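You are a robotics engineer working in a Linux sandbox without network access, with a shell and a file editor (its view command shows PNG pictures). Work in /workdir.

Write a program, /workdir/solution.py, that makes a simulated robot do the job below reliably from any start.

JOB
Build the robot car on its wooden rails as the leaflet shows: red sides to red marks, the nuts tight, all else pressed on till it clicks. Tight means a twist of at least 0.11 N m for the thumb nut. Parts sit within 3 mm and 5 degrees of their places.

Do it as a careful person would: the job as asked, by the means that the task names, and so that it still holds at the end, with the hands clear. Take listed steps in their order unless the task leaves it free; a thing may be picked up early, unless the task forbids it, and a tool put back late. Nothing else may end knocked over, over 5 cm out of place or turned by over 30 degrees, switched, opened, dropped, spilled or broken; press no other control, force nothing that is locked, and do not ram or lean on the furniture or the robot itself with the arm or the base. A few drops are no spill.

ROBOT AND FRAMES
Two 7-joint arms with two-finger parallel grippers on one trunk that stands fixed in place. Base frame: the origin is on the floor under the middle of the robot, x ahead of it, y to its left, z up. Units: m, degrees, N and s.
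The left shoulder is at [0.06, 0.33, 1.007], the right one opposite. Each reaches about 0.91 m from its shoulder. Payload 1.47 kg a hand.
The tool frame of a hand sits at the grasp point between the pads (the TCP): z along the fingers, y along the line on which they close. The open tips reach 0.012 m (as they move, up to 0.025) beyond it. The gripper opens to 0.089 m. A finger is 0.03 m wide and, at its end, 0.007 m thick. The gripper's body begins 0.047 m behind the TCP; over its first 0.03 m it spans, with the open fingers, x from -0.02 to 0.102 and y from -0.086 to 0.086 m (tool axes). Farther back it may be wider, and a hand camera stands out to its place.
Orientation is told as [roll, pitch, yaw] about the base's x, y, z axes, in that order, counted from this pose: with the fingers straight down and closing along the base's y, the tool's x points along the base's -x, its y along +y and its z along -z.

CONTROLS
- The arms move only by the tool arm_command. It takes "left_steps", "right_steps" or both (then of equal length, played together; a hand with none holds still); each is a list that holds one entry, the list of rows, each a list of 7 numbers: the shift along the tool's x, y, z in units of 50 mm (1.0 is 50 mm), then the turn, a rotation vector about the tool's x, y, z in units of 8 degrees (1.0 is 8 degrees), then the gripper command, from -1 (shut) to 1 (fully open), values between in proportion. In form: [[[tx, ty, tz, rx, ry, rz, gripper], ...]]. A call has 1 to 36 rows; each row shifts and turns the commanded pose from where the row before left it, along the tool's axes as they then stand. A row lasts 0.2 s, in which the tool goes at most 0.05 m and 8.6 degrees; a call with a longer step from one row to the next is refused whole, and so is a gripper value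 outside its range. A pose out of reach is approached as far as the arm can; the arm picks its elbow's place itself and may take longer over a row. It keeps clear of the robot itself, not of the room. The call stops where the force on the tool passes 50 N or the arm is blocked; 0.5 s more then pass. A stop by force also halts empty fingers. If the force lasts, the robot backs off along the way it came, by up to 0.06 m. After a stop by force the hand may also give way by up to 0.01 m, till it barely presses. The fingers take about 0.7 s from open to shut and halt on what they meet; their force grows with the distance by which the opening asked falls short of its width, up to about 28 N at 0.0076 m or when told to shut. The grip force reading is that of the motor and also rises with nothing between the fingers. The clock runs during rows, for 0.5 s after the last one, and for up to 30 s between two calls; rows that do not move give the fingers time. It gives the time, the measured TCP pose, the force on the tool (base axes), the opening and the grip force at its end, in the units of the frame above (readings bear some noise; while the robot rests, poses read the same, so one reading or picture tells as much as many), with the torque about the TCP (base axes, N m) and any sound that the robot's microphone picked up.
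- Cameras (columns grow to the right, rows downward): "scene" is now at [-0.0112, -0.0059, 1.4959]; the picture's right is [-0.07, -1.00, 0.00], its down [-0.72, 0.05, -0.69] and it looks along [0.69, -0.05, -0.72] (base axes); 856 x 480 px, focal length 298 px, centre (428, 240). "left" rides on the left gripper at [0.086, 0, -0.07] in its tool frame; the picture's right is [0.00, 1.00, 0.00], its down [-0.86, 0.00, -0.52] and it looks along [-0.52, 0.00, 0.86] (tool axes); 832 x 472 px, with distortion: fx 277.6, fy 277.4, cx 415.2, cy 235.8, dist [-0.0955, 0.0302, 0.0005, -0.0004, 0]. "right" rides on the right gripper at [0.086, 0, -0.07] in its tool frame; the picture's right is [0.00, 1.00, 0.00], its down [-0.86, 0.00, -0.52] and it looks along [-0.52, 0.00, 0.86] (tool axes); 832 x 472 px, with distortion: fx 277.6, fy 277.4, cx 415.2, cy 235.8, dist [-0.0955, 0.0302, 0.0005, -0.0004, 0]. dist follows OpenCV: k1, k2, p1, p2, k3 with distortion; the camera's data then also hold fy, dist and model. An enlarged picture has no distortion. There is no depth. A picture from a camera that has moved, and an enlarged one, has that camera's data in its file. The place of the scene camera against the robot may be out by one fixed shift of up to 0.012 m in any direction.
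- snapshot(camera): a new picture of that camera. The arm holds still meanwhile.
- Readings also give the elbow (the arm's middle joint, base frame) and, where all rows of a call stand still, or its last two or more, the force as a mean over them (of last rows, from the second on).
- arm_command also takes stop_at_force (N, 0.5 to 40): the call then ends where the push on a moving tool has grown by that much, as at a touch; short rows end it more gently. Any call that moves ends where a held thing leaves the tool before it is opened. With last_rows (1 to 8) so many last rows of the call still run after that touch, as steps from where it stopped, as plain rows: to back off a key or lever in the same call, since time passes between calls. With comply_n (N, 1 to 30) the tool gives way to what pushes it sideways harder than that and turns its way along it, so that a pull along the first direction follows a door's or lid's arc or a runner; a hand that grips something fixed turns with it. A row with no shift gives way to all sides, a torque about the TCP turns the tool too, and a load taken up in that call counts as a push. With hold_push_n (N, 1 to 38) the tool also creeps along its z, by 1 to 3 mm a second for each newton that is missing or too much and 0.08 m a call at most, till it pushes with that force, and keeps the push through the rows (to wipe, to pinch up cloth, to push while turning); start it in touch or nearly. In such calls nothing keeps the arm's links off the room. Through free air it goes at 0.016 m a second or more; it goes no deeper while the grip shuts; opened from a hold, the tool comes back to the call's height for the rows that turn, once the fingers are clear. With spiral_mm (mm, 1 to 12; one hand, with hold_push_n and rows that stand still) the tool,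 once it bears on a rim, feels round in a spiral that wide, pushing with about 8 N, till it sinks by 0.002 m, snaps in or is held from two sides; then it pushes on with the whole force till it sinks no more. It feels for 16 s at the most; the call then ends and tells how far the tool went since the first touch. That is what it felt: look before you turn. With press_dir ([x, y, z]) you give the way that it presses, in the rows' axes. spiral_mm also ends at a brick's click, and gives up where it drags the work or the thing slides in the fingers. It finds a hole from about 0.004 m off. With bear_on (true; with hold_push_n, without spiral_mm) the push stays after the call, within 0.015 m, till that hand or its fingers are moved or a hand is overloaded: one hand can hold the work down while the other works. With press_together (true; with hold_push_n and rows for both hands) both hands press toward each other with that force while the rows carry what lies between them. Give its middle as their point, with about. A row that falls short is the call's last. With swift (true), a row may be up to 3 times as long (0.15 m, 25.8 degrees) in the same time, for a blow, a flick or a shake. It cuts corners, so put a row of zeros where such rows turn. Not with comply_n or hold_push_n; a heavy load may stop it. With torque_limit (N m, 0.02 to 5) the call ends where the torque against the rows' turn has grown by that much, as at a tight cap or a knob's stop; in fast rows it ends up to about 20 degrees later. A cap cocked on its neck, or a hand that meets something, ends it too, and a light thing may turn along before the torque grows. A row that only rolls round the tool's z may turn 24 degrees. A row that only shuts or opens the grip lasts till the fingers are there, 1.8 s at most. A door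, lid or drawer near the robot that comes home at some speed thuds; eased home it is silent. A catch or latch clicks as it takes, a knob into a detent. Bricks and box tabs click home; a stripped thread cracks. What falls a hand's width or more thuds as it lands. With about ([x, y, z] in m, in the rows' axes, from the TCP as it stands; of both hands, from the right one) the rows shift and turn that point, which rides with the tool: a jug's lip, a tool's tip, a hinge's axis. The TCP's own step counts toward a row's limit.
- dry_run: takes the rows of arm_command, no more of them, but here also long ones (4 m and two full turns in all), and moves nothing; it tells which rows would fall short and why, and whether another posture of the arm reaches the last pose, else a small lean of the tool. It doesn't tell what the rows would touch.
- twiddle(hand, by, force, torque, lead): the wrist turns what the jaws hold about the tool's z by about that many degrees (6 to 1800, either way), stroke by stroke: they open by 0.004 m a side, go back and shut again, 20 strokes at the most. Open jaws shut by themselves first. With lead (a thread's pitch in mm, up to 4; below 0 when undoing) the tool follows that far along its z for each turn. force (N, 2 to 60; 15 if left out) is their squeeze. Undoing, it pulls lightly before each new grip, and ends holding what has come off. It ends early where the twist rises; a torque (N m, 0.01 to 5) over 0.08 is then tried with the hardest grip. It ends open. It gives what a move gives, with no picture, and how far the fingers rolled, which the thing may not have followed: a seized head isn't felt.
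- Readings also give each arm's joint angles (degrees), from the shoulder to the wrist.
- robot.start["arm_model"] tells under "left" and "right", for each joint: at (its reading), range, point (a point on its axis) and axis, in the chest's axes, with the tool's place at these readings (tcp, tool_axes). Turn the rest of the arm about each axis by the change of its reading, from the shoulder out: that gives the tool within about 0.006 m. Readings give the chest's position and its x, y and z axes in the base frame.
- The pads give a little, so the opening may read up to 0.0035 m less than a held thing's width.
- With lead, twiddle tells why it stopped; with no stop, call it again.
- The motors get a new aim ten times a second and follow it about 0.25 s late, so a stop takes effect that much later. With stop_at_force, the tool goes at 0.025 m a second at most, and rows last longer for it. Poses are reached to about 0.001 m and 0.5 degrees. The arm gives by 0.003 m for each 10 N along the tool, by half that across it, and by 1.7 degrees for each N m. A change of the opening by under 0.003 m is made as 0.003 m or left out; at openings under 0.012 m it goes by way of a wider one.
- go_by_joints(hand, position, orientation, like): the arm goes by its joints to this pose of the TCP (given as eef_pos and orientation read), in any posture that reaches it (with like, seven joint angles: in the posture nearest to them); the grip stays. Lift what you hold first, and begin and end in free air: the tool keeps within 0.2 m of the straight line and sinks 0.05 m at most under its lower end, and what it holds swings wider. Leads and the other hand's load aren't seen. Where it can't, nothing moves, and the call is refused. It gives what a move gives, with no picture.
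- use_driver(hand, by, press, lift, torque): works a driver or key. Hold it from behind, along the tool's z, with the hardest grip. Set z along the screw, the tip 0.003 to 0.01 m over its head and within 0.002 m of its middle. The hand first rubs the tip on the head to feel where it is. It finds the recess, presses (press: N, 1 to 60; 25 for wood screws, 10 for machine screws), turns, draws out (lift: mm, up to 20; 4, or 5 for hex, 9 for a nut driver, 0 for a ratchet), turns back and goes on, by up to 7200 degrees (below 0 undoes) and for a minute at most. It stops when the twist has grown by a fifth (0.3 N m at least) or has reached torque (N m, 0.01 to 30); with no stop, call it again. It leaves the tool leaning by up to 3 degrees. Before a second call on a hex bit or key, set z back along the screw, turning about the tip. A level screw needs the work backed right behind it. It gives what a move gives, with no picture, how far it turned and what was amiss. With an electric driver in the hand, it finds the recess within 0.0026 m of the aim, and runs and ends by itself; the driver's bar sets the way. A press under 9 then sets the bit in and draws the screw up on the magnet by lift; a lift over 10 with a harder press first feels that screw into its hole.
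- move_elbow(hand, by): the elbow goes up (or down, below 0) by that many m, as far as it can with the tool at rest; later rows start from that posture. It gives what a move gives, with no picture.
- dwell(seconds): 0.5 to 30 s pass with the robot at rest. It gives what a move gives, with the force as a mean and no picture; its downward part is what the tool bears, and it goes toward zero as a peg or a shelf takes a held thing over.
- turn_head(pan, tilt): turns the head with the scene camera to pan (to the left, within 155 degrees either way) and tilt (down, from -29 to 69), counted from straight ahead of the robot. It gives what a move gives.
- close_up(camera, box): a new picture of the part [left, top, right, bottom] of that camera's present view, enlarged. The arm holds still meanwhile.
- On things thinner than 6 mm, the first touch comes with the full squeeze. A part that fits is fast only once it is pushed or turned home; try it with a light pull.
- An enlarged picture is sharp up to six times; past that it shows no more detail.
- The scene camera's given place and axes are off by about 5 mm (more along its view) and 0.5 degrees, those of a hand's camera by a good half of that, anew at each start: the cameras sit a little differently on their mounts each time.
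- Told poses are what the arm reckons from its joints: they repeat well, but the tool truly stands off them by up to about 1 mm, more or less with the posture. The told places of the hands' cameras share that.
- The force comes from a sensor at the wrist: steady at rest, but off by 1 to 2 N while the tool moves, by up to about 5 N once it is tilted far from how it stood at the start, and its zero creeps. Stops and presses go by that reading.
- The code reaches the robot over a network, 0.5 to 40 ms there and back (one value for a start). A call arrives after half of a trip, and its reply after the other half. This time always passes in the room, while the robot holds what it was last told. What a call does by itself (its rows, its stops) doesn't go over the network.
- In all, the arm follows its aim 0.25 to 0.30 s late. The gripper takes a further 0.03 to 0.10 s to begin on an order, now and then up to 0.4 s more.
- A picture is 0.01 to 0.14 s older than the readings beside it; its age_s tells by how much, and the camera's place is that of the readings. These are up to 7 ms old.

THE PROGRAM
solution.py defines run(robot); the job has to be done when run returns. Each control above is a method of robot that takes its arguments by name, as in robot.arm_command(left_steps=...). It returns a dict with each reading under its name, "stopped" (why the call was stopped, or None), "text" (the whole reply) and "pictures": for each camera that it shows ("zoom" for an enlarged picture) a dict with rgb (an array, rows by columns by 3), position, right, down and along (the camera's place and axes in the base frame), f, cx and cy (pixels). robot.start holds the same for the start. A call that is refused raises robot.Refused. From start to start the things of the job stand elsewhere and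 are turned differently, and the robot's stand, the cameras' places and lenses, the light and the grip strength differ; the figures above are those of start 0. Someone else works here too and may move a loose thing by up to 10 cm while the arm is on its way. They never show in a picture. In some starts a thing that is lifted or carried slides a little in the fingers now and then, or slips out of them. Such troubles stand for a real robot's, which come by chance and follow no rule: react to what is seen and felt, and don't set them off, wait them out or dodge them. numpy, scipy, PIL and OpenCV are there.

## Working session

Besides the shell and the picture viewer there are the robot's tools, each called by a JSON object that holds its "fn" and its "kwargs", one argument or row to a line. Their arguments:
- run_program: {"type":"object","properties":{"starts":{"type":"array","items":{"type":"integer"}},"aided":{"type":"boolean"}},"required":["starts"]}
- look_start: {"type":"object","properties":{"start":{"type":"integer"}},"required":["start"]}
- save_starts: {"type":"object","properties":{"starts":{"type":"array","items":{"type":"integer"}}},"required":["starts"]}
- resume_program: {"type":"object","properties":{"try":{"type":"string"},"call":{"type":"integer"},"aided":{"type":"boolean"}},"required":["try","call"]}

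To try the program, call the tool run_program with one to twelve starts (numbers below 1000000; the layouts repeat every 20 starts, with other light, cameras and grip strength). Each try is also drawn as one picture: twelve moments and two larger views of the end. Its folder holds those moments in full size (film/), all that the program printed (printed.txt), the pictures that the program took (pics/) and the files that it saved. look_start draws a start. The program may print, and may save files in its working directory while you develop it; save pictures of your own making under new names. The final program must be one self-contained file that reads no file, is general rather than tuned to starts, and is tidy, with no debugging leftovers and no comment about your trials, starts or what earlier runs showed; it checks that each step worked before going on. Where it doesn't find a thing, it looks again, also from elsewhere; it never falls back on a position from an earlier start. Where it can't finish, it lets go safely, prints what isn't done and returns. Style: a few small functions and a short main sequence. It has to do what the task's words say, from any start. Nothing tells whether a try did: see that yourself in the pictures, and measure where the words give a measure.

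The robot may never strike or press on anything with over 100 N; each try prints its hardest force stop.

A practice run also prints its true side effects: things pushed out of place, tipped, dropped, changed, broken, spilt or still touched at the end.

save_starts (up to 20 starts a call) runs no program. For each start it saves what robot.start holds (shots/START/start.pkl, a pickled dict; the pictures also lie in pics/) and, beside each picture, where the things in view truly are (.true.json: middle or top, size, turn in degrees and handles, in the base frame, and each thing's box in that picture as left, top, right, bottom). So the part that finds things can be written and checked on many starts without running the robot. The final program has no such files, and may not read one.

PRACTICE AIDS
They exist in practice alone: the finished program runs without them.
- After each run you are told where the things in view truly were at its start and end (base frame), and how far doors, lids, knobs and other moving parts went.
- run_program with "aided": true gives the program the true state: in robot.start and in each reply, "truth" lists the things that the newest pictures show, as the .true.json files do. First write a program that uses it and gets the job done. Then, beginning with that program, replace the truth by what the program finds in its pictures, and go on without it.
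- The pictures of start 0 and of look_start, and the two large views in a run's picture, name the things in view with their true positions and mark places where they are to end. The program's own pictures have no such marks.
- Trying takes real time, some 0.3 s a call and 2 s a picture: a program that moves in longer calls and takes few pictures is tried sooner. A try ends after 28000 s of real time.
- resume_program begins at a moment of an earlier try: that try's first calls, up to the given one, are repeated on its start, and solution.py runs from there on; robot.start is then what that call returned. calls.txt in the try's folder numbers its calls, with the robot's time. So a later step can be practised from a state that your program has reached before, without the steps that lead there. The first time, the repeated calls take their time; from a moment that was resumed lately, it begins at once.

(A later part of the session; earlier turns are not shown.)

View /workdir/runs/052_start116/film.png

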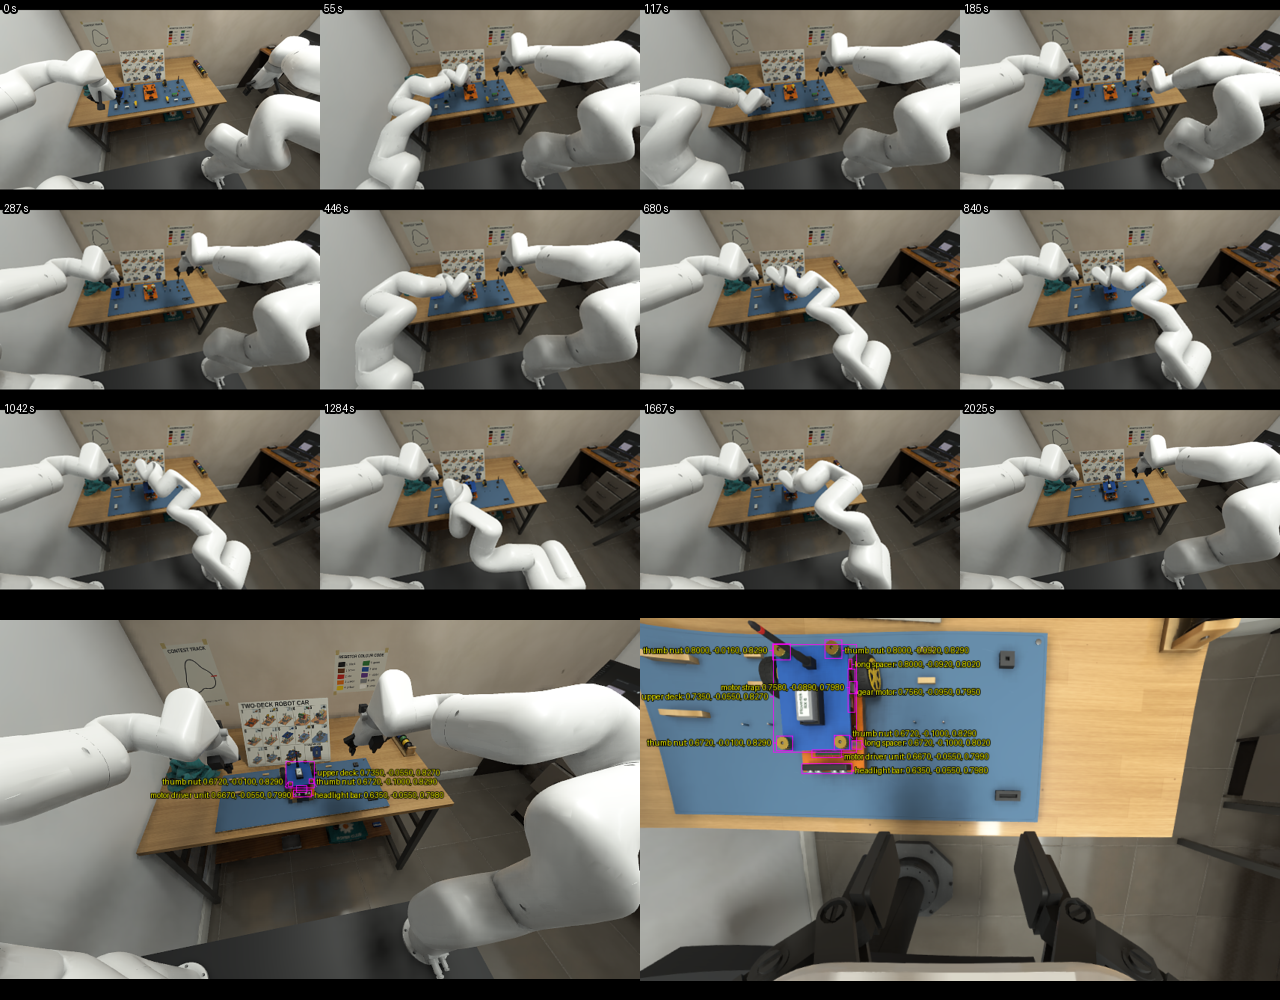

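View /workdir/dev/ends_048.png

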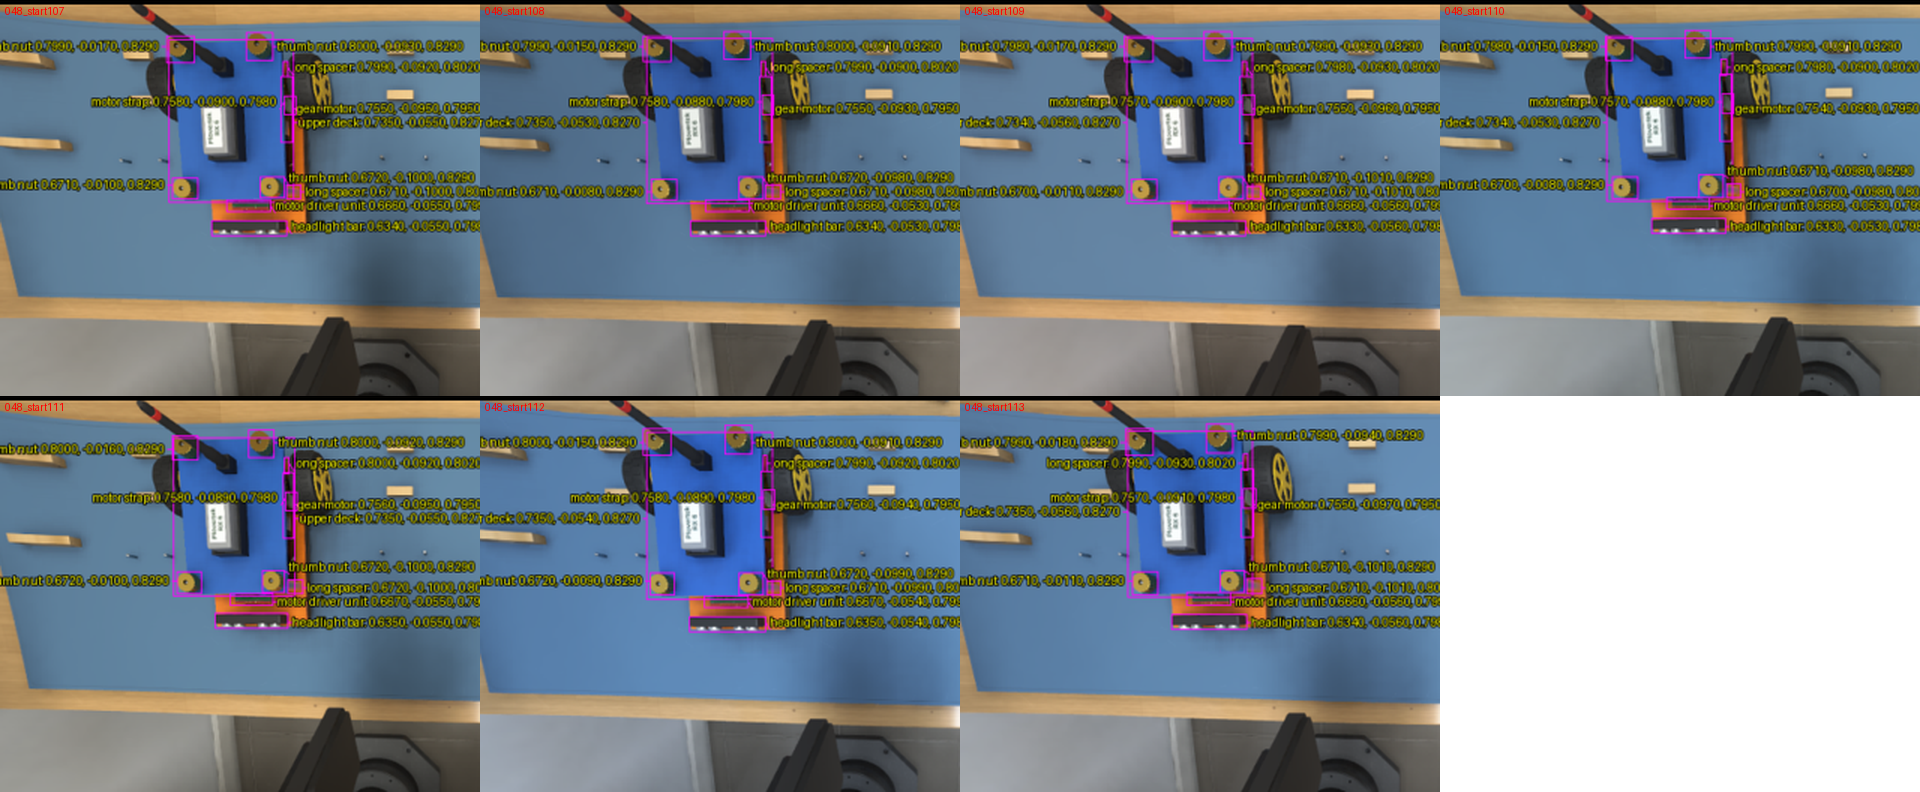

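View /workdir/dev/ends_052.png

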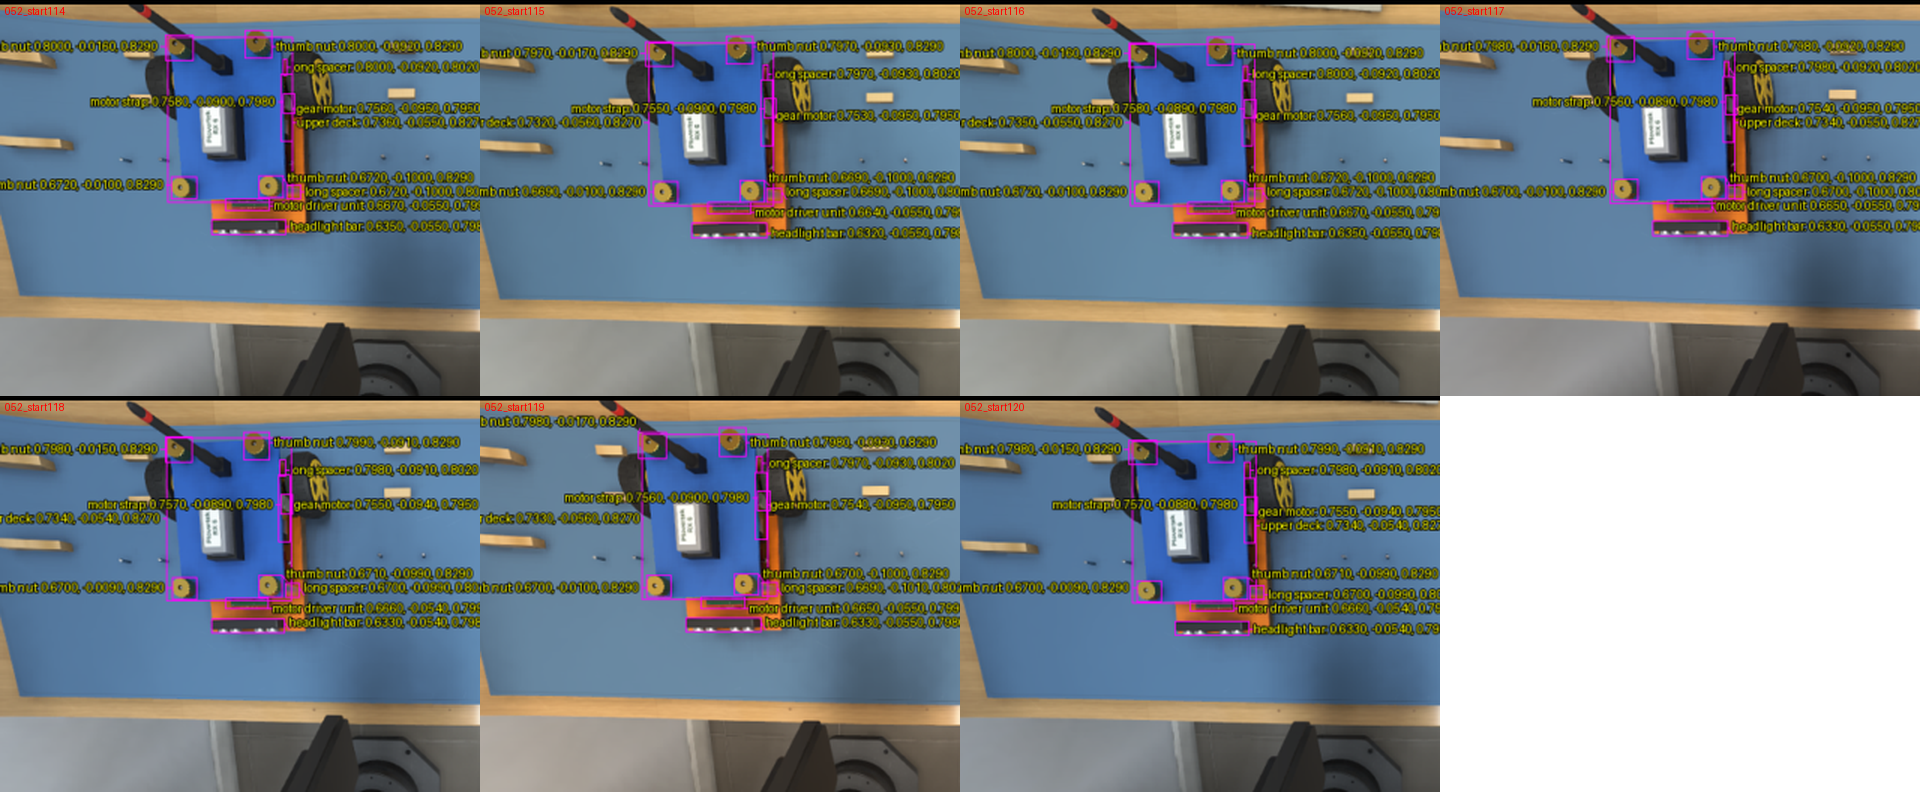

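```bash
cd /workdir && cat dev/phases.py; python3 dev/phases.py $(cd runs; ls -d 048_start* 052_start*)
```

```text
# phases.py RUN... : for a final-build run, the long runs of arm calls (nut screwing) and the number of picks / recoveries
import sys,itertools
for r in sys.argv[1:]:
    L=[l.split() for l in open(f'/workdir/runs/{r}/calls.txt')]
    G=[(k,list(g)) for k,g in itertools.groupby(L,key=lambda l:l[3])]
    screws=[(g[0][0],len(g),round(float(g[-1][1])-float(g[0][1]))) for k,g in G if k=='arm_command' and len(g)>40]
    rec=[g[0][0]+'@'+g[0][1] for k,g in G if k=='close_up' and len(g)>=4]
    print(r,'screws',screws,'recoveries',rec)
048_start107 screws [('374', 163, 265), ('576', 159, 266), ('761', 159, 269), ('947', 159, 265)] recoveries ['346@532.7', '551@859.1', '1125@1812.8']
048_start108 screws [('357', 163, 264), ('545', 159, 265), ('730', 159, 264), ('916', 159, 263)] recoveries []
048_start109 screws [('367', 163, 268), ('555', 171, 285), ('754', 163, 270), ('944', 159, 259)] recoveries ['58@80.4']
048_start110 screws [('352', 163, 276), ('542', 159, 272), ('727', 159, 272), ('913', 159, 269)] recoveries []
048_start111 screws [('354', 213, 311), ('596', 171, 272), ('793', 159, 274), ('979', 159, 269)] recoveries []
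048_start112 screws [('356', 213, 308), ('594', 163, 274), ('782', 217, 312), ('1026', 159, 263)] recoveries []
048_start113 screws [('378', 163, 274), ('566', 159, 270), ('753', 159, 268), ('939', 159, 268)] recoveries ['65@93.9']
052_start114 screws [('369', 163, 266), ('562', 175, 278), ('763', 159, 264), ('947', 159, 260)] recoveries ['33@43.6']
052_start115 screws [('366', 167, 269), ('559', 163, 269), ('747', 171, 282), ('945', 171, 284)] recoveries ['134@190.1']
052_start116 screws [('379', 217, 313), ('621', 159, 266), ('806', 167, 276), ('1000', 159, 262)] recoveries ['142@204.1']
052_start117 screws [('372', 163, 263), ('560', 159, 258), ('744', 155, 249), ('926', 159, 261)] recoveries ['220@324.9']
052_start118 screws [('355', 167, 278), ('547', 159, 264), ('732', 159, 262), ('918', 159, 260)] recoveries []
052_start119 screws [('370', 163, 265), ('562', 171, 262), ('759', 163, 267), ('948', 159, 254)] recoveries ['58@78.2']
052_start120 screws [('375', 163, 272), ('563', 167, 288), ('756', 159, 276), ('943', 159, 270)] recoveries ['220@332.5']
```

```bash
cd /workdir && grep -n "^def \|^class \|^    def " solution.py | head -150
```

```text
24:def shift(x=0.0, y=0.0, z=0.0):
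30:def turn(x=0.0, y=0.0, z=0.0):
37:def inv(pose):
41:def place(pose, points):
45:def twist(pose):
50:def untwist(six):
54:def heading(pose):
58:def leaning(lean, yaw=0.0):
63:def sideways(side):
68:def lifted(pose, height):
72:def at_height(pose, height):
76:def level(pose):
80:def spins(axis, count=24):
85:def angle(a, b):
90:def unit(vectors):
97:class Solid:
100:    def __init__(self, points, colour, fillet=0.0):
107:    def moved(self, pose):
110:    def holds(self, point):
113:    def depth(self, eye, rays):
124:    def outline(self, eye, step):
141:def box(colour, x, y, z, fillet=0.0):
148:def rod(colour, axis, centre, *rings):
156:def disc(colour, centre, height, width):
160:def tip_reach(gap):
165:def fingers(gap):
169:    def slab(inner, outer, half, end, bevel):
178:def linkage(gap):
188:class View:
191:    def __init__(self, picture, correction=np.eye(4)):
203:    def balanced(self):
210:    def masks(self):
214:    def layers(self):
218:    def pixels(self, points):
222:    def rays(self, pixels):
227:    def shows(self, points, margin=3):
231:    def cover(self, things):
240:    def at(self, image, pixels, layer=0):
245:    def edge_distance(self, pixels, angles):
258:def first_hit(things, eye, rays, skip=None):
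271:def outlines(eye, step, solids, pose, others=()):
292:def visible_edges(view, solids, pose, others):
299:def edge_offsets(view, points, normals, reach):
317:def search(view, points, normals, axes, slack):
334:def fit(view, solids, pose, slack, others=(), axes=None, least=12):
364:def colour_masks(picture):
368:    def tint(middle, spread, least, most=1.0):
391:class Shape:
394:    def __init__(self, solids):
401:    def look(self, way):
421:    def likeness(self, view, poses, blur):
434:    def lowest(self, poses):
437:    def apart(self, a, b):
441:    def jiggled(self, poses, spread):
449:    def hunt(self, views, rays, turns, floors, spread):
474:def chance_turns(count, lies=None):
484:def patches(view, colour, least, known, within=1):
492:def changes(view, earlier):
501:def guesses(views, kind, rays, mat, heights, effort=1):
516:def identify(views, kind, find, mat):
552:class Kind(Shape):
555:    def __init__(self, name, solids, width, tips, depth, stand=(), rest=0, alike=spins(2, 1), back=UP,
574:    def steady(self, lie):
582:def tips_at(x, z, lean=25):
588:def motor(name, side):
598:def wheel(name, side):
651:class Trouble(Exception):
655:class GiveUp(Exception):
659:def fell_short(reply):
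663:class Hand:
666:    def __init__(self, robot, name, readings):
680:    def call(self, control, **arguments):
686:    def read(self, what):
690:    def pose(self):
697:    def gap(self):
701:    def holding(self):
704:    def rows(self, poses, openings=None):
710:    def play(self, poses, openings=None, **options):
731:    def way(self, poses, stride=45.0, swing=7.5):
740:    def move(self, *poses, stride=45.0, settle=0, **options):
745:    def go(self, *poses, **options):
751:    def reaches(self, poses):
755:    def press(self, way, force, poses=None, **options):
760:    def grip(self, opening):
764:    def look(self, centre, radius):
781:    def turn_round(self):
788:    def unwind(self):
797:    def calibrate(self):
814:def footholds(flat, out, cell):
830:def pinches(kind):
848:def hand_boxes(width):
858:def hand_lowest(poses, widths):
864:def hand_gaps(pose, width, points):
870:def strain(hand, poses, widths, floor, play=0):
887:def shell(solids):
896:def clutter(views, known, car):
916:def cheapest(moves):
920:class Planner:
924:    def __init__(self, kind, pose, seat, mat, car_points, clutter_points, failed):
930:    def crowding(self, pose, width):
938:    def hindrance(self, pose, width):
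943:    def places(self, hand):
958:    def prospects(self, hand, impatience):
981:    def moves(self, hand, holds, goals, usual=False):
1002:    def refuge(self, move):
1010:    def choices(self, hands, impatience):
1044:class Job:
1045:    def __init__(self, robot):
1056:    def whole(self):
1059:    def other(self, hand):
1062:    def add(self, kind, seat):
1068:    def safe_height(self, hand, poses):
1083:    def travel(self, hand, pose, **options):
1088:    def park(self, hand, aside=(0, 0)):
1097:    def survey(self, aside=(0, 0)):
1104:    def get_ready(self):
1122:    def fit_car(self, view, car, slack, others=(), axes=np.eye(4)):
1126:    def find_car(self):
1142:    def is_loose(self, kind, pose):
1146:    def candidates(self, kind, expected, fallen, anywhere):
1168:    def viewpoints(self, hand, kind, pose):
1181:    def pictures(self, kind, pose):
1192:    def inspect(self, kind, find):
1198:    def find_in_place(self, kind, seat):
1205:    def find(self, kind, expected, fallen):
1226:    def pick(self, kind, shape, move):
1248:    def lift(self, hand):
1253:    def put_down(self, hand, pose):
1261:    def sight_part(self, hand, view, slack=2):
1275:    def sight(self, hand, seat, slack, aside=(0, 0)):
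1288:    def goal(self, hand, seat, short=0.0, aside=(0, 0)):
1293:    def short(self, hand, seat):
1297:    def line_up(self, hand, seat):
1311:    def draw_back(self, hand, seat):
1314:    def enter(self, hand, seat):
1328:    def press_home(self, hand, seat):
1341:    def lower(self, hand, seat):
1348:    def stroke(self, hand, arc, calls, opening=0):
1363:    def tightness(self, hand, arc):
1369:    def screw(self, hand, seat):
1390:    def hold_down(self, hand):
1400:    def let_go(self, hand, back):
1408:    def sits(self, kind, pose, seat, short=0.0):
1414:    def seen_in_place(self, view, kind, seat, short=0.0):
1423:    def check(self, hand, kind, seat):
1428:    def fit_on(self, hand, seat):
1445:    def clear_up(self, hand):
1453:    def recover(self):
1462:    def plan(self, kind, find, seat, failed, attempt):
1474:    def do(self, kind, seat):
```

```bash
cd /workdir && sed -n 365,625p runs/052_start116/calls.txt | cut -c1-110 | awk 'NR<70 || NR>205'; cat dev/sheet.py; ls runs/052_start116 | head; ls runs/052_start116/pics | wc -l
```

```text
365 549.6 s arm_command
366 549.6 s close_up
367 550.7 s arm_command
368 552.5 s arm_command
369 555.5 s arm_command
370 558.5 s arm_command
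371 559.2 s arm_command
372 559.9 s arm_command
373 560.7 s arm_command
374 562.3 s arm_command
375 562.4 s dry_run
376 562.4 s dry_run
377 562.4 s dry_run
378 562.4 s dry_run
379 563.6 s arm_command
380 565.0 s arm_command
381 566.0 s arm_command
382 568.8 s arm_command
383 569.9 s arm_command
384 572.9 s arm_command
385 574.5 s arm_command
386 576.8 s arm_command
387 578.4 s arm_command
388 581.3 s arm_command
389 582.5 s arm_command
390 584.8 s arm_command
391 586.0 s arm_command
392 589.7 s arm_command
393 591.6 s arm_command
394 593.9 s arm_command
395 595.1 s arm_command
396 598.0 s arm_command
397 599.1 s arm_command
398 601.5 s arm_command
399 602.6 s arm_command
400 605.6 s arm_command
401 606.7 s arm_command
402 609.0 s arm_command
403 610.2 s arm_command
404 613.1 s arm_command
405 614.3 s arm_command
406 616.6 s arm_command
407 617.8 s arm_command
408 620.9 s arm_command
409 622.0 s arm_command
410 624.4 s arm_command
411 625.5 s arm_command
412 628.7 s arm_command
413 629.8 s arm_command
414 632.2 s arm_command
415 633.3 s arm_command
416 634.0 s arm_command
417 634.8 s arm_command
418 635.5 s arm_command
419 636.3 s arm_command
420 637.0 s arm_command
421 637.8 s arm_command
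422 638.5 s arm_command
423 639.2 s arm_command
424 640.0 s arm_command
425 640.7 s arm_command
426 641.5 s arm_command
427 642.2 s arm_command
428 642.9 s arm_command
429 644.5 s arm_command
430 645.2 s arm_command
431 645.9 s arm_command
432 646.7 s arm_command
433 647.4 s arm_command
570 833.8 s arm_command
571 835.3 s arm_command
572 836.2 s arm_command
573 836.9 s arm_command
574 837.8 s arm_command
575 838.7 s arm_command
576 839.6 s arm_command
577 840.4 s arm_command
578 841.1 s arm_command
579 841.8 s arm_command
580 842.6 s arm_command
581 843.5 s arm_command
582 845.9 s arm_command
583 847.0 s arm_command
584 852.4 s arm_command
585 853.9 s arm_command
586 856.3 s arm_command
587 857.4 s arm_command
588 862.7 s arm_command
589 863.9 s arm_command
590 866.2 s arm_command
591 867.4 s arm_command
592 872.7 s arm_command
593 873.5 s arm_command
594 874.6 s arm_command
595 876.5 s arm_command
596 876.5 s close_up
597 879.9 s arm_command
598 879.9 s close_up
599 879.9 s close_up
600 892.4 s arm_command
601 892.4 s close_up
602 894.1 s arm_command
603 894.2 s close_up
604 896.0 s dry_run
605 898.6 s arm_command
606 898.6 s close_up
607 900.8 s arm_command
608 901.9 s arm_command
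609 903.3 s arm_command
610 907.6 s arm_command
611 907.6 s close_up
612 909.7 s arm_command
613 909.7 s close_up
614 911.0 s arm_command
615 913.4 s arm_command
616 914.3 s arm_command
617 915.0 s arm_command
618 915.8 s arm_command
619 917.3 s arm_command
620 917.4 s dry_run
621 918.5 s arm_command
622 919.8 s arm_command
623 920.7 s arm_command
624 923.9 s arm_command
625 925.0 s arm_command
# sheet.py out cols scale RUN first last : contact sheet of a final run's pics
import sys,os,re,json
from PIL import Image, ImageDraw
out,cols,scale,run,a,b=sys.argv[1],int(sys.argv[2]),float(sys.argv[3]),sys.argv[4],int(sys.argv[5]),int(sys.argv[6])
d=f'/workdir/runs/{run}/pics/'
fs=sorted([f for f in os.listdir(d) if f.endswith('png') and a<=int(f.split('_')[0])<=b],key=lambda f:int(f.split('_')[0]))
w,h=int(832*scale),int(472*scale); S=Image.new('RGB',(cols*w,-(-len(fs)//cols)*h))
for k,f in enumerate(fs):
    im=Image.open(d+f).convert('RGB').resize((w,h)); j=json.load(open(d+f[:-3]+'json'))
    ImageDraw.Draw(im).text((3,3),f+' '+str([round(1000*x) for x in j.get('position',[])]),fill=(255,0,255)); S.paste(im,(k%cols*w,k//cols*h))
S.save(out)
calls.txt
film
film.png
pics
printed.txt
solution.py
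332
```

```bash
cd /workdir && sed -n 1336,1519p solution.py
```

```text
            hand.press(-self.car[:3, :3] @ kind.back, forces.pop(0))
        if not hand.clicks:
            self.draw_back(hand, seat)
            raise Trouble(f'the {kind.name} does not click')

    def lower(self, hand, seat):
        for _ in range(3):
            left = self.short(hand, seat)
            if left > 3:
                hand.move(lifted(hand.aim, 2 - left), stride=4, stop_at_force=6)
        hand.move(lifted(hand.aim, -3.5), stride=1, stop_at_force=4)

    def stroke(self, hand, arc, calls, opening=0):
        """Swing back with open fingers, grip the nut and turn it along the arc; gives the twist after each call."""
        hand.grip(NUT.width + 8)
        hand.play(hand.way(arc[::-4], swing=17) + [arc[0]] * 2, swift=True)
        hand.aim = hand.pose
        hand.play([arc[0]] * 2, [hand.opening, opening])
        hand.opening = opening
        if abs(hand.gap - max(NUT.width, opening)) > 2.5:
            raise Trouble('the thumb nut is not between the fingers')
        twists = []
        for rows in calls:
            hand.play(rows)
            twists.append(hand.read('wrist_torque')[2])
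        return np.array(twists)

    def tightness(self, hand, arc):
        """The twist that the nut resists: read in short steps, less what the same steps read with open fingers."""
        calls = [[pose] for pose in arc[1:]]
        twists = self.stroke(hand, arc, calls) - self.stroke(hand, arc, calls, NUT.width + 8)
        return np.sort(twists)[-5:].mean()

    def screw(self, hand, seat):
        """Run a nut down in strokes about its stud till it is tight. Some slow ones, in which the pads slip, make sure."""
        stud = self.car @ seat @ shift(z=0.3)
        ahead = np.degrees(np.arctan2(*(stud[:3, 3] - hand.shoulder)[1::-1])) - heading(stud)
        hand.part = None
        for half, grasp in itertools.product(range(64, 15, -8), NUT.grasps[:2]):
            arc = [stud @ turn(z=ahead - yaw) @ grasp for yaw in range(-half, half + 1, 4)]
            if hand.reaches(arc[::4]):
                break
        arc, twists = arc[2:-2], []
        hand.grip(NUT.width + 8)
        hand.go(arc[len(arc) // 2])
        for turns in np.arange(0, 9, len(arc) / 90):
            twists.extend(self.stroke(hand, arc, [arc[2::2]]))
            if (twists[-1] - np.median(twists) > 0.05 or turns > 7) and self.tightness(hand, arc) > TIGHT:
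                break
        else:
            print('A thumb nut does not get as tight as it should.')
        for _ in range(3):
            self.stroke(hand, arc, [arc[1:]])

    def hold_down(self, hand):
        """Bear on the deck with the finger tips, so that a push from the side doesn't shift the car."""
        pose = self.car @ shift(5, 34 * hand.side, 41) @ turn(x=-10 * hand.side) @ sideways(hand.side) @ shift(z=-tip_reach(0))
        hand.grip(0)
        self.travel(hand, lifted(pose, 12))
        hand.move(lifted(pose, -3), stride=2, stop_at_force=4)
        inward = unit((hand.shoulder - pose[:3, 3]) * [1, 1, 0])  # pushing straight down, the arm would skid outward
        for force in 5, 10:
            hand.press(0.25 * inward - UP, force, bear_on=True)

    def let_go(self, hand, back):
        """Ease the push, open, and draw back the way that the part came."""
        hand.part = None
        hand.move(shift(*back * np.clip(hand.read('wrist_force') @ back / 5, 0, 4)) @ hand.aim)
        hand.grip(hand.gap + 7)
        clear = shift(*15 * back) @ hand.aim
        hand.move(clear, lifted(clear, 35), stride=12, settle=2)

    def sits(self, kind, pose, seat, short=0.0):
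        """Whether the part is in its place, or at most so far short of it."""
        off = inv(self.car @ seat) @ pose @ kind.alike
        miss = off[:, :3, 3] - np.clip(off[:, :3, 3] @ kind.back, 0, short)[:, None] * kind.back
        return ((np.linalg.norm(miss, axis=1) < 2.7) & (angle(off, turn()) < (4 if len(off) < 3 else 8.5))).any()

    def seen_in_place(self, view, kind, seat, short=0.0):
        """The part's pose, if the picture shows it in its place or at most so far short of it."""
        car, seen = self.fit_car(view, self.car, [1, 1, 0.7, 0.1, 0.1, 0.3], [(kind.solids, self.car @ seat)], seat)
        self.car = car if seen > 0.55 else self.car
        pose, found = fit(view, kind.solids, lifted(self.car @ seat, short / 2), [0.7, 0.7, 1.5 + short / 6, 1, 1, 1],
                          [*view.hand, self.whole])
        if found > 0.55 and self.sits(kind, pose, seat, short):
            return pose

    def check(self, hand, kind, seat):
        view = hand.look(place(self.car @ seat, kind.centre), max(45, kind.size[0] / 2 + 10))
        if self.seen_in_place(view, kind, seat) is None:
            raise Trouble(f'the {kind.name} does not sit in its place')

    def fit_on(self, hand, seat):
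        kind, hand.clicks = hand.part, 0
        entered = self.sits(kind, hand.aim @ hand.held, seat, kind.started)
        for _ in range(3):
            if not entered:
                self.lift(hand)
                self.line_up(hand, seat)
                entered = self.enter(hand, seat)
        if not entered:
            raise Trouble(f'the {kind.name} does not go in')
        (self.press_home if kind.clicks else self.lower)(hand, seat)
        if kind is NUT:
            self.screw(hand, seat)
        self.let_go(hand, self.car[:3, :3] @ kind.back)
        if not kind.clicks:
            self.check(hand, kind, seat)

    def clear_up(self, hand):
        """After a mishap, put back what the hand still holds, and let go."""
        if hand.part and hand.holding:
            with contextlib.suppress(Trouble):
                self.put_down(hand, hand.refuge)
        if hand.part or hand.holding:
            self.let_go(hand, UP)

    def recover(self):
        """Empty the hands, and look where the car is now."""
        for _ in range(3):
            with contextlib.suppress(Trouble):
                for hand in self.hands:
                    self.clear_up(hand)
                return self.find_car()
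        raise GiveUp('the car is not to be seen')

    def plan(self, kind, find, seat, failed, attempt):
        """The best move for this part that an arm can make, and whether it leads to the seat."""
        points = clutter(self.views + find.views, [self.whole, (find.shape.solids, find.pose)], self.car)
        planner = Planner(kind, find.pose, self.car @ seat, self.mat, place(self.car, self.shell), points, failed)
        for move in planner.choices(self.hands, 0.7 * attempt):
            hand, start, end = move.hand, move.pose @ move.grasp, move.goal @ move.grasp
            self.park(self.other(hand))
            if hand.reaches(hand.way([lifted(start, 70), start, lifted(start, 70), lifted(end, 60), end], 150, 30)):
                hand.refuge = planner.refuge(move)
                return move, move.goal is planner.seat
        raise Trouble(f'there is no way to take the {kind.name}')

    def do(self, kind, seat):
        """Fetch a part and fit it, however it lies and whatever befalls it on the way."""
        expected, fallen, failed = self.car @ shift(y=150 * np.sign(seat[1, 3])) @ seat, False, []
        for attempt in range(16):
            try:
                nearby = fallen and not kind.clicks and kind.apart(expected, self.car @ seat) < 30
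                find = nearby and self.find_in_place(kind, seat) or self.find(kind, expected, fallen)
                if not kind.clicks and kind is not NUT and self.sits(kind, find.pose, seat):
                    return self.add(kind, seat)
                move, direct = self.plan(kind, find, seat, failed, attempt)
                failed.append(move.pose @ move.grasp)
                self.pick(kind, find.shape, move)
                fallen = True
                if direct:
                    expected = move.goal
                    self.fit_on(move.hand, seat)
                    return self.add(kind, seat)
                self.lift(move.hand)
                self.put_down(move.hand, move.goal)
                expected, failed = move.goal, failed[:-1]
            except Trouble:
                for hand in self.hands:
                    if hand.part and hand.holding:
                        expected = hand.refuge
                    elif hand.part:  # a slip says nothing against the hold
                        expected, failed = hand.pose @ hand.held, failed[:-1]
                self.recover()
        raise GiveUp(f'the {kind.name} could not be fitted in many attempts')

    def stand_clear(self):
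        for hand in self.hands:
            with contextlib.suppress(Trouble):
                self.clear_up(hand)
                self.park(hand)


def run(robot):
    job, steps = Job(robot), list(STEPS)
    try:
        job.get_ready()
        while steps:
            job.do(*steps[0])
            del steps[0]
    except (Trouble, GiveUp) as trouble:
        print(f'Stopped: {trouble}. Not fitted: {", ".join(kind.name for kind, _ in steps)}.')
    job.stand_clear()
```

```bash
cd /workdir && python3 - <<'E'
# stroke times of the first nut in 052_start116 vs the second
import itertools
L=[l.split() for l in open('runs/052_start116/calls.txt')]
t={int(l[0]):float(l[1]) for l in L}
for a,b in ((379,596),(621,780)):
    print([round(t[i]-t[i-1],1) for i in range(a,b)])
    print()
E
ls runs/052_start116/pics | head -8; cat runs/052_start116/pics/$(ls runs/052_start116/pics | grep json | sed -n 40p)
```

```text
[1.2, 1.4, 1.0, 2.8, 1.1, 3.0, 1.6, 2.3, 1.6, 2.9, 1.2, 2.3, 1.2, 3.7, 1.9, 2.3, 1.2, 2.9, 1.1, 2.4, 1.1, 3.0, 1.1, 2.3, 1.2, 2.9, 1.2, 2.3, 1.2, 3.1, 1.1, 2.4, 1.1, 3.2, 1.1, 2.4, 1.1, 0.7, 0.8, 0.7, 0.8, 0.7, 0.8, 0.7, 0.7, 0.8, 0.7, 0.8, 0.7, 0.7, 1.6, 0.7, 0.7, 0.8, 0.7, 0.8, 0.7, 0.7, 0.8, 0.7, 0.8, 1.9, 2.3, 1.0, 0.7, 0.7, 0.8, 0.7, 0.8, 0.7, 0.9, 0.7, 0.9, 0.8, 0.7, 0.9, 1.5, 1.5, 1.6, 0.8, 0.9, 0.9, 0.9, 0.9, 1.0, 1.5, 1.5, 1.0, 1.0, 2.3, 1.3, 3.0, 1.1, 2.4, 1.1, 2.9, 1.2, 2.3, 1.2, 2.9, 1.2, 2.5, 1.1, 3.1, 1.1, 2.4, 1.1, 3.1, 1.1, 2.4, 1.1, 3.2, 1.1, 2.4, 1.1, 2.9, 1.2, 2.3, 1.2, 2.9, 1.2, 2.3, 1.1, 3.0, 1.1, 2.4, 1.1, 3.0, 1.1, 2.3, 1.2, 2.9, 1.2, 2.3, 1.2, 2.9, 1.1, 2.4, 1.1, 3.0, 1.1, 2.3, 1.2, 2.9, 1.2, 2.3, 1.1, 3.0, 1.1, 2.4, 1.1, 0.8, 0.7, 0.8, 0.7, 0.7, 0.8, 0.9, 0.8, 0.7, 0.7, 0.8, 0.7, 0.9, 0.7, 0.7, 0.8, 0.7, 0.8, 0.7, 0.8, 0.7, 0.8, 0.7, 0.7,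 1.2, 2.3, 1.0, 0.8, 0.8, 0.7, 0.8, 0.7, 0.9, 0.7, 0.9, 0.9, 0.8, 0.8, 0.9, 1.5, 0.8, 1.5, 0.9, 0.7, 0.9, 0.9, 0.9, 0.8, 0.7, 0.7, 0.8, 0.9, 2.4, 1.1, 5.4, 1.5, 2.4, 1.1, 5.3, 1.2, 2.3, 1.2, 5.3, 0.8, 1.1, 1.9]

[1.1, 1.3, 0.9, 3.2, 1.1, 3.4, 1.1, 2.5, 1.2, 3.4, 1.2, 2.5, 1.2, 3.4, 1.2, 2.5, 1.2, 3.3, 1.1, 2.6, 1.9, 4.2, 1.2, 2.5, 1.2, 4.1, 1.9, 2.5, 1.2, 3.4, 1.1, 2.6, 1.9, 3.4, 1.9, 2.5, 1.3, 3.4, 1.1, 2.6, 1.1, 3.4, 1.1, 2.6, 1.1, 3.3, 1.2, 2.5, 1.2, 3.4, 1.4, 2.5, 1.3, 4.3, 1.9, 2.5, 1.4, 3.3, 1.1, 2.6, 1.1, 3.5, 1.5, 2.6, 1.1, 3.4, 1.1, 2.6, 1.1, 4.2, 1.9, 2.6, 1.1, 3.4, 1.1, 2.6, 1.1, 3.3, 1.2, 2.6, 1.2, 3.3, 1.2, 2.5, 1.1, 0.8, 0.7, 0.7, 0.8, 0.7, 0.8, 0.7, 0.9, 0.8, 0.8, 0.7, 0.7, 0.8, 0.7, 0.8, 0.8, 0.7, 0.8, 0.9, 0.8, 0.7, 0.8, 0.7, 0.7, 0.8, 0.7, 0.8, 0.7, 1.2, 2.5, 0.9, 0.8, 0.9, 0.7, 0.8, 0.7, 0.7, 1.0, 0.8, 0.9, 0.8, 0.7, 0.9, 0.9, 0.9, 0.9, 0.9, 0.9, 0.7, 0.8, 0.7, 0.7, 0.8, 0.9, 0.7, 0.8, 0.7, 0.9, 0.8, 1.0, 2.5, 1.2, 6.1, 1.2, 2.5, 1.2, 6.1, 1.6, 2.5, 1.1, 6.3, 0.7, 1.2, 1.9]

000_left.json
000_left.png
000_right.json
000_right.png
000_scene.json
000_scene.png
007_zoom.json
007_zoom.png
{"position": [0.8019, -0.0206, 0.9898], "right": [-0.0022, -1.0, -0.0023], "down": [-0.9948, 0.0019, 0.1014], "along": [-0.1014, 0.0025, -0.9948], "f": 978.2, "cx": 406.9, "cy": 57.3, "age_s": 0.118}
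```

```bash
cd /workdir && ls -d runs/049* runs/050* runs/051*; sed -n 605,650p solution.py; for d in runs/049* runs/050*; do echo == $d; head -c 1500 $d/printed.txt; diff <(cat solution.py) $d/solution.py | tail -60; done
```

```text
runs/049_start113
runs/050_start113
runs/051_start108
runs/051_start109
runs/051_start113

LEFT_MOTOR, RIGHT_MOTOR = motor('left motor', 1), motor('right motor', -1)
LEFT_WHEEL, RIGHT_WHEEL = wheel('left wheel', 1), wheel('right wheel', -1)
STRAP = Kind('strap', [box('white', 12, 30.9, (21.6, 25), 0.9)]
             + [box('white', 12, (12.4 * s, 15.4 * s), (0, 21.6)) for s in SIDES],
             31, tips_at(8, 18.5), depth=8, alike=spins(2, 2))
PACK = Kind('power pack', [box('green', 18.9, (-19.9, 27.9), (0, 28), 1.5),
                           box('red', 18.9, (-27.9, -20), (0, 28), 1.5), box('white', (-9.55, -9.5), (-15.8, 23.8), (9, 24.3))],
            56, tips_at(6, 19), depth=9)
DRIVER = Kind('motor driver', [box('green', 28, 42, (7.8, 9.3)), box('red', (-14, -11.45), 42, (9.3, 9.35)),
                               box('black', (-5.1, 8.9), 22, (9.3, 24.4))]
              + [box('steel', (12.3 * s, 12.9 * s), 18.5, (0, 7.8)) for s in SIDES]
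              + [box('blue', 11, (14.1 * s, 20.5 * s), (9.3, 18.5), 0.5) for s in SIDES],
              42, tips_at(6, 8.8, 20), depth=5.2)
LIGHTS = Kind('headlight bar', [box('black', 9.9, 76, (7, 23), 1.9), box('black', 6, 30, (0, 7))]
              + [rod('white', 0, (y, 15), (-5, 9.6), (-8.3, 9.6)) for y in (-28, -14, 14, 28)],
              76, tips_at(7, 16), depth=7, stand=[box('black', 18.1, 44.1, (-2, 7))])
SPACER = Kind('spacer', [rod('steel', 2, (0, 0), (0, 12), (35.7, 12)),
                         rod('white', 2, (0, 0), (35.7, 11.8), (36, 11.2)), disc('hole', (0, 0), 36, 4.6),
                         disc('white', (0, 0), -0.05, 11.6), disc('hole', (0, 0), -0.1, 4.6)],
              12, tips_at(8, 31, 30), depth=50, lead=6, clicks=False, par=0.6,
              alike=np.vstack([spins(2), shift(z=36) @ turn(x=180) @ spins(2)]))
DECK = Kind('upper deck', [box('blue', 148, 108, (2.5, 3)), box('black', (-37.8, 13.8), 30.6, (3, 15)),
                           box('black', (41.5, 54.5), 13, (3, 14))]
            + [disc('hole', (x - 17, y), 3, 4.45) for x, y in STUDS],
            30.6, tips_at(4, 10.8), depth=14, rest=14.5, clicks=False, peek=(-70, 0))
NUT = Kind('thumb nut', [rod('steel', 2, (0, 0), (3.5, 18), (11.7, 18)), rod('steel', 2, (0, 0), (0, 8.8), (3.5, 8.8)),
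                         disc('brass', (0, 0), 11.7, 18), disc('brass', (0, 0), 3.45, 18), disc('collar', (0, 0), -0.05, 8.8),
                         disc('hole', (0, 0), 11.75, 4.65), disc('hole', (0, 0), -0.1, 4.65)],
           18.5, tips_at(12, 10.2, 32), depth=11, alike=spins(2), clicks=False, par=0.8)
RECEIVER = Kind('receiver', [box('grey', 44.9, 24, (0, 21), 2.1), box('white', 34, 16, (21, 21.05))],
                24, tips_at(6, 18), depth=10, alike=spins(2, 2))
ANTENNA = Kind('antenna', [rod('black', 2, (0, 0), (0, 11), (15.5, 11), (19, 8.5)),
                           rod('black', 2, (0, 0), (19, 8.5), (64, 7)), rod('brass', 2, (0, 0), (-9, 4.8), (0, 4.8)),
                           rod('red', 2, (0, 0), (63.8, 7.3), (68.2, 7.3)),
                           rod('black', 2, (0, 0), (68.2, 7), (71.5, 7), (74.8, 4.1))],
               8, tips_at(7, 27, 28), depth=9, stand=[box('black', 24, 24, (-11, 0))], alike=spins(2),
               peek=(0, -30), par=0.6)


# ---------------------------------------------------------------- the hands

MOUNT = shift(86, 0, -70) @ turn(-24.4, -24.41, 87.55)  # a hand's camera in its tool frame, as told
OPEN = 89


== runs/049_start113
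['stopped', 'text', 'clock', 'chest position', 'chest axes', 'head pan, tilt', 'truth', 'pictures', 'arm_model']
right 18.9 [798.54 -92.61 823.35   0.21  -0.18 -38.14]
Traceback (most recent call last):
  File "solution.py", line 1653, in run
    yaw()
    ~~~^^
  File "solution.py", line 1652, in yaw
    print([{k: v for k, v in x.items() if 'turn' in k or k == 'middle'} for x in t if 'nut' in str(x) and abs(x['middle'][0] - .799) < .01 and abs(x['middle'][1] + .094) < .01])
                                                                                                              ~^^^^^^^^^^
KeyError: 'middle'
>     def __getattr__(self, name):
>         def call(**kw):
>             DEV.calls += 1
>             return getattr(self.robot, name)(**kw)
>         return call
> def run(robot):
>     robot = Counting(robot)
>     st = DEV.state
>     if st:
>         DEV.calls = st['call']
>         robot.start['pictures'] = {n: dict(st['hands'][s]['lens'], rgb=np.zeros((472, 832, 3))) for s, n in ((1, 'left'), (-1, 'right'))}
>         robot.start['arm_model'] = {n: st['hands'][s]['model'] for s, n in ((1, 'left'), (-1, 'right'))}
>         if 'left_eef_pos' not in robot.start: robot.start.update({k: v for k, v in robot.dwell(seconds=0.5).items() if k != 'pictures'})
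>     job = Job(robot)
>     if st:
>         job.car = np.array(st['car']); job.mat = st.get('mat', job.car[2, 3] - RAILS)
>         for s, h in zip(SIDES, job.hands):
>             h.correction, h.opening, h.bias = np.array(st['hands'][s]['correction']), st['hands'][s]['opening'], np.array(st['hands'][s]['bias'])
>             h.aim = np.array(st['hands'][s].get('aim', h.pose))
>         for kind, seat in STEPS[:DEV.first]: job.add(kind, seat)
>     else:
>         job.get_ready()
>     if DEV.hook: return DEV.hook(job)
>     lost = set()
>     for k, (kind, seat) in enumerate(STEPS):
>         if DEV.first <= k:
>             DEV.save(job, k); DEV.step = k
>             if k > DEV.last_step: break
>             if (11 in lost and k > 11) or (k > 17 and k - 18 in lost): continue
>             try:
>                 job.do(kind, seat)
>             except (Trouble, GiveUp) as t:
>                 print('FAILED', k, kind.name, t); DEV.log('FAILED', k, kind.name, t); lost.add(k)
>                 if not DEV.carry: break
>                 with contextlib.suppress(GiveUp): job.recover()
>     DEV.save(job, 20)
>     job.stand_clear()
> 
> 
> def run(robot):
>     start = dict(robot.start); print([k for k in start if not k.startswith(('left', 'right'))])
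>     start.update({k: v for k, v in robot.dwell(seconds=0.5).items() if k != 'pictures'})
>     start['pictures'] = {n: {} for n in ('left', 'right')}; start['arm_model'] = {n: {} for n in ('left', 'right')}
>     class R:
>         Refused = robot.Refused
>         def __getattr__(self, n): return getattr(robot, n)
>     r = R(); r.start = start
>     job = Job(r); hand = min(job.hands, key=lambda h: h.pose[2, 3]); hand.opening = 0
>     grasp = max(NUT.grasps[:2], key=lambda g: (hand.pose @ inv(g))[2, 2]); stud = level(hand.pose @ inv(grasp))
>     print(hand.name, hand.gap, twist(hand.pose @ inv(grasp)))
>     def yaw():
>         t = robot.snapshot(camera=hand.name).get('truth') or []
>         print([{k: v for k, v in x.items() if 'turn' in k or k == 'middle'} for x in t if 'nut' in str(x) and abs(x['middle'][0] - .799) < .01 and abs(x['middle'][1] + .094) < .01])
>     yaw()
>     arc = [stud @ turn(z=k) @ grasp for k in range(104, -1, -4)]
>     calls = [[p] for p in arc[1:]]
>     for n in range(3):
>         t = job.stroke(hand, arc, calls); yaw(); t = t - job.stroke(hand, arc, calls, NUT.width + 8)
>         print('twist', np.round(t, 3).tolist())
>     job.let_go(hand, UP); yaw()
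== runs/050_start113
['stopped', 'text', 'clock', 'chest position', 'chest axes', 'head pan, tilt', 'truth', 'pictures', 'arm_model']
right 18.9 [798.54 -92.61 823.35   0.21  -0.18 -38.14]
[{'name': 'thumb nut', 'centre': [0.799, -0.093, 0.829], 'yaw': -88.0, 'tilt': 0, 'foot_top_z': [0.823, 0.835]}, {'name': 'thumb nut', 'centre': [0.8, -0.017, 0.829], 'yaw': -135.0, 'tilt': 0, 'foot_top_z': [0.823, 0.835]}]
[{'name': 'thumb nut', 'centre': [0.8, -0.017, 0.829], 'yaw': -135.0, 'tilt': 0, 'foot_top_z': [0.823, 0.835]}]
twist [0.09, 0.1, 0.06, 0.06, 0.12, 0.12, 0.19, 0.16, 0.12, 0.11, 0.05, 0.06, 0.16, 0.16, 0.2, 0.16, 0.1, 0.09, 0.0, 0.08, 0.11, 0.14, 0.16, 0.11, 0.05, 0.09]
[{'name': 'thumb nut', 'centre': [0.799, -0.093, 0.829], 'yaw': -95.0, 'tilt': 0, 'foot_top_z': [0.823, 0.835]}, {'name': 'thumb nut', 'centre': [0.8, -0.017, 0.829], 'yaw': -135.0, 'tilt': 0, 'foot_top_z': [0.823, 0.835]}]
twist [0.13, 0.09, 0.11, 0.06, 0.06, 0.1, 0.19, 0.14, 0.16, 0.05, 0.08, 0.06, 0.11, 0.14, 0.18, 0.16, 0.1, 0.09, 0.06, 0.02, 0.09, 0.13, 0.14, 0.13, 0.15, 0.09]
[{'name': 'thumb nut', 'centre': [0.799, -0.093, 0.829], 'yaw': -98.0, 'tilt': 0, 'foot_top_z': [0.823, 0.835]}, {'name': 'thumb nut', 'centre': [0.8, -0.017, 0.829], 'yaw': -135.0, 'tilt': 0, 'foot_top_z': [0.823, 0.835]}]
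twist [0.17, 0.14, 0.1, 0.12, 0.02, 0.1, 0.14, 0.27, 0.2, 0.16, 0.08, 0.07, 0.01, 0.09, 0.18, 0.19, 0.15, 0.14, 0.12, 0.08, 0.02, 0.1, 0.16, 0.19, 0.13, 0.09]
[{'name': 'thumb nut', 'centre': [0.799, -0.093, 0.829], 'yaw': -98.0>     def __getattr__(self, name):
>         def call(**kw):
>             DEV.calls += 1
>             return getattr(self.robot, name)(**kw)
>         return call
> def run(robot):
>     robot = Counting(robot)
>     st = DEV.state
>     if st:
>         DEV.calls = st['call']
>         robot.start['pictures'] = {n: dict(st['hands'][s]['lens'], rgb=np.zeros((472, 832, 3))) for s, n in ((1, 'left'), (-1, 'right'))}
>         robot.start['arm_model'] = {n: st['hands'][s]['model'] for s, n in ((1, 'left'), (-1, 'right'))}
>         if 'left_eef_pos' not in robot.start: robot.start.update({k: v for k, v in robot.dwell(seconds=0.5).items() if k != 'pictures'})
>     job = Job(robot)
>     if st:
>         job.car = np.array(st['car']); job.mat = st.get('mat', job.car[2, 3] - RAILS)
>         for s, h in zip(SIDES, job.hands):
>             h.correction, h.opening, h.bias = np.array(st['hands'][s]['correction']), st['hands'][s]['opening'], np.array(st['hands'][s]['bias'])
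>             h.aim = np.array(st['hands'][s].get('aim', h.pose))
>         for kind, seat in STEPS[:DEV.first]: job.add(kind, seat)
>     else:
>         job.get_ready()
>     if DEV.hook: return DEV.hook(job)
>     lost = set()
>     for k, (kind, seat) in enumerate(STEPS):
>         if DEV.first <= k:
>             DEV.save(job, k); DEV.step = k
>             if k > DEV.last_step: break
>             if (11 in lost and k > 11) or (k > 17 and k - 18 in lost): continue
>             try:
>                 job.do(kind, seat)
>             except (Trouble, GiveUp) as t:
>                 print('FAILED', k, kind.name, t); DEV.log('FAILED', k, kind.name, t); lost.add(k)
>                 if not DEV.carry: break
>                 with contextlib.suppress(GiveUp): job.recover()
>     DEV.save(job, 20)
>     job.stand_clear()
> 
> 
> def run(robot):
>     start = dict(robot.start); print([k for k in start if not k.startswith(('left', 'right'))])
>     start.update({k: v for k, v in robot.dwell(seconds=0.5).items() if k != 'pictures'})
>     start['pictures'] = {n: {} for n in ('left', 'right')}; start['arm_model'] = {n: {} for n in ('left', 'right')}
>     class R:
>         Refused = robot.Refused
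>         def __getattr__(self, n): return getattr(robot, n)
>     r = R(); r.start = start
>     job = Job(r); hand = min(job.hands, key=lambda h: h.pose[2, 3]); hand.opening = 0
>     grasp = max(NUT.grasps[:2], key=lambda g: (hand.pose @ inv(g))[2, 2]); stud = level(hand.pose @ inv(grasp))
>     print(hand.name, hand.gap, twist(hand.pose @ inv(grasp)))
>     def yaw():
>         t = robot.snapshot(camera=hand.name).get('truth') or []
>         print([{k: v for k, v in x.items() if 'box' not in k and 'size' not in k} for x in t if 'nut' in str(x) and '0.829' in str(x)])
>     yaw()
>     arc = [stud @ turn(z=k) @ grasp for k in range(104, -1, -4)]
>     calls = [[p] for p in arc[1:]]
>     for n in range(3):
>         t = job.stroke(hand, arc, calls); yaw(); t = t - job.stroke(hand, arc, calls, NUT.width + 8)
>         print('twist', np.round(t, 3).tolist())
>     job.let_go(hand, UP); yaw()
```

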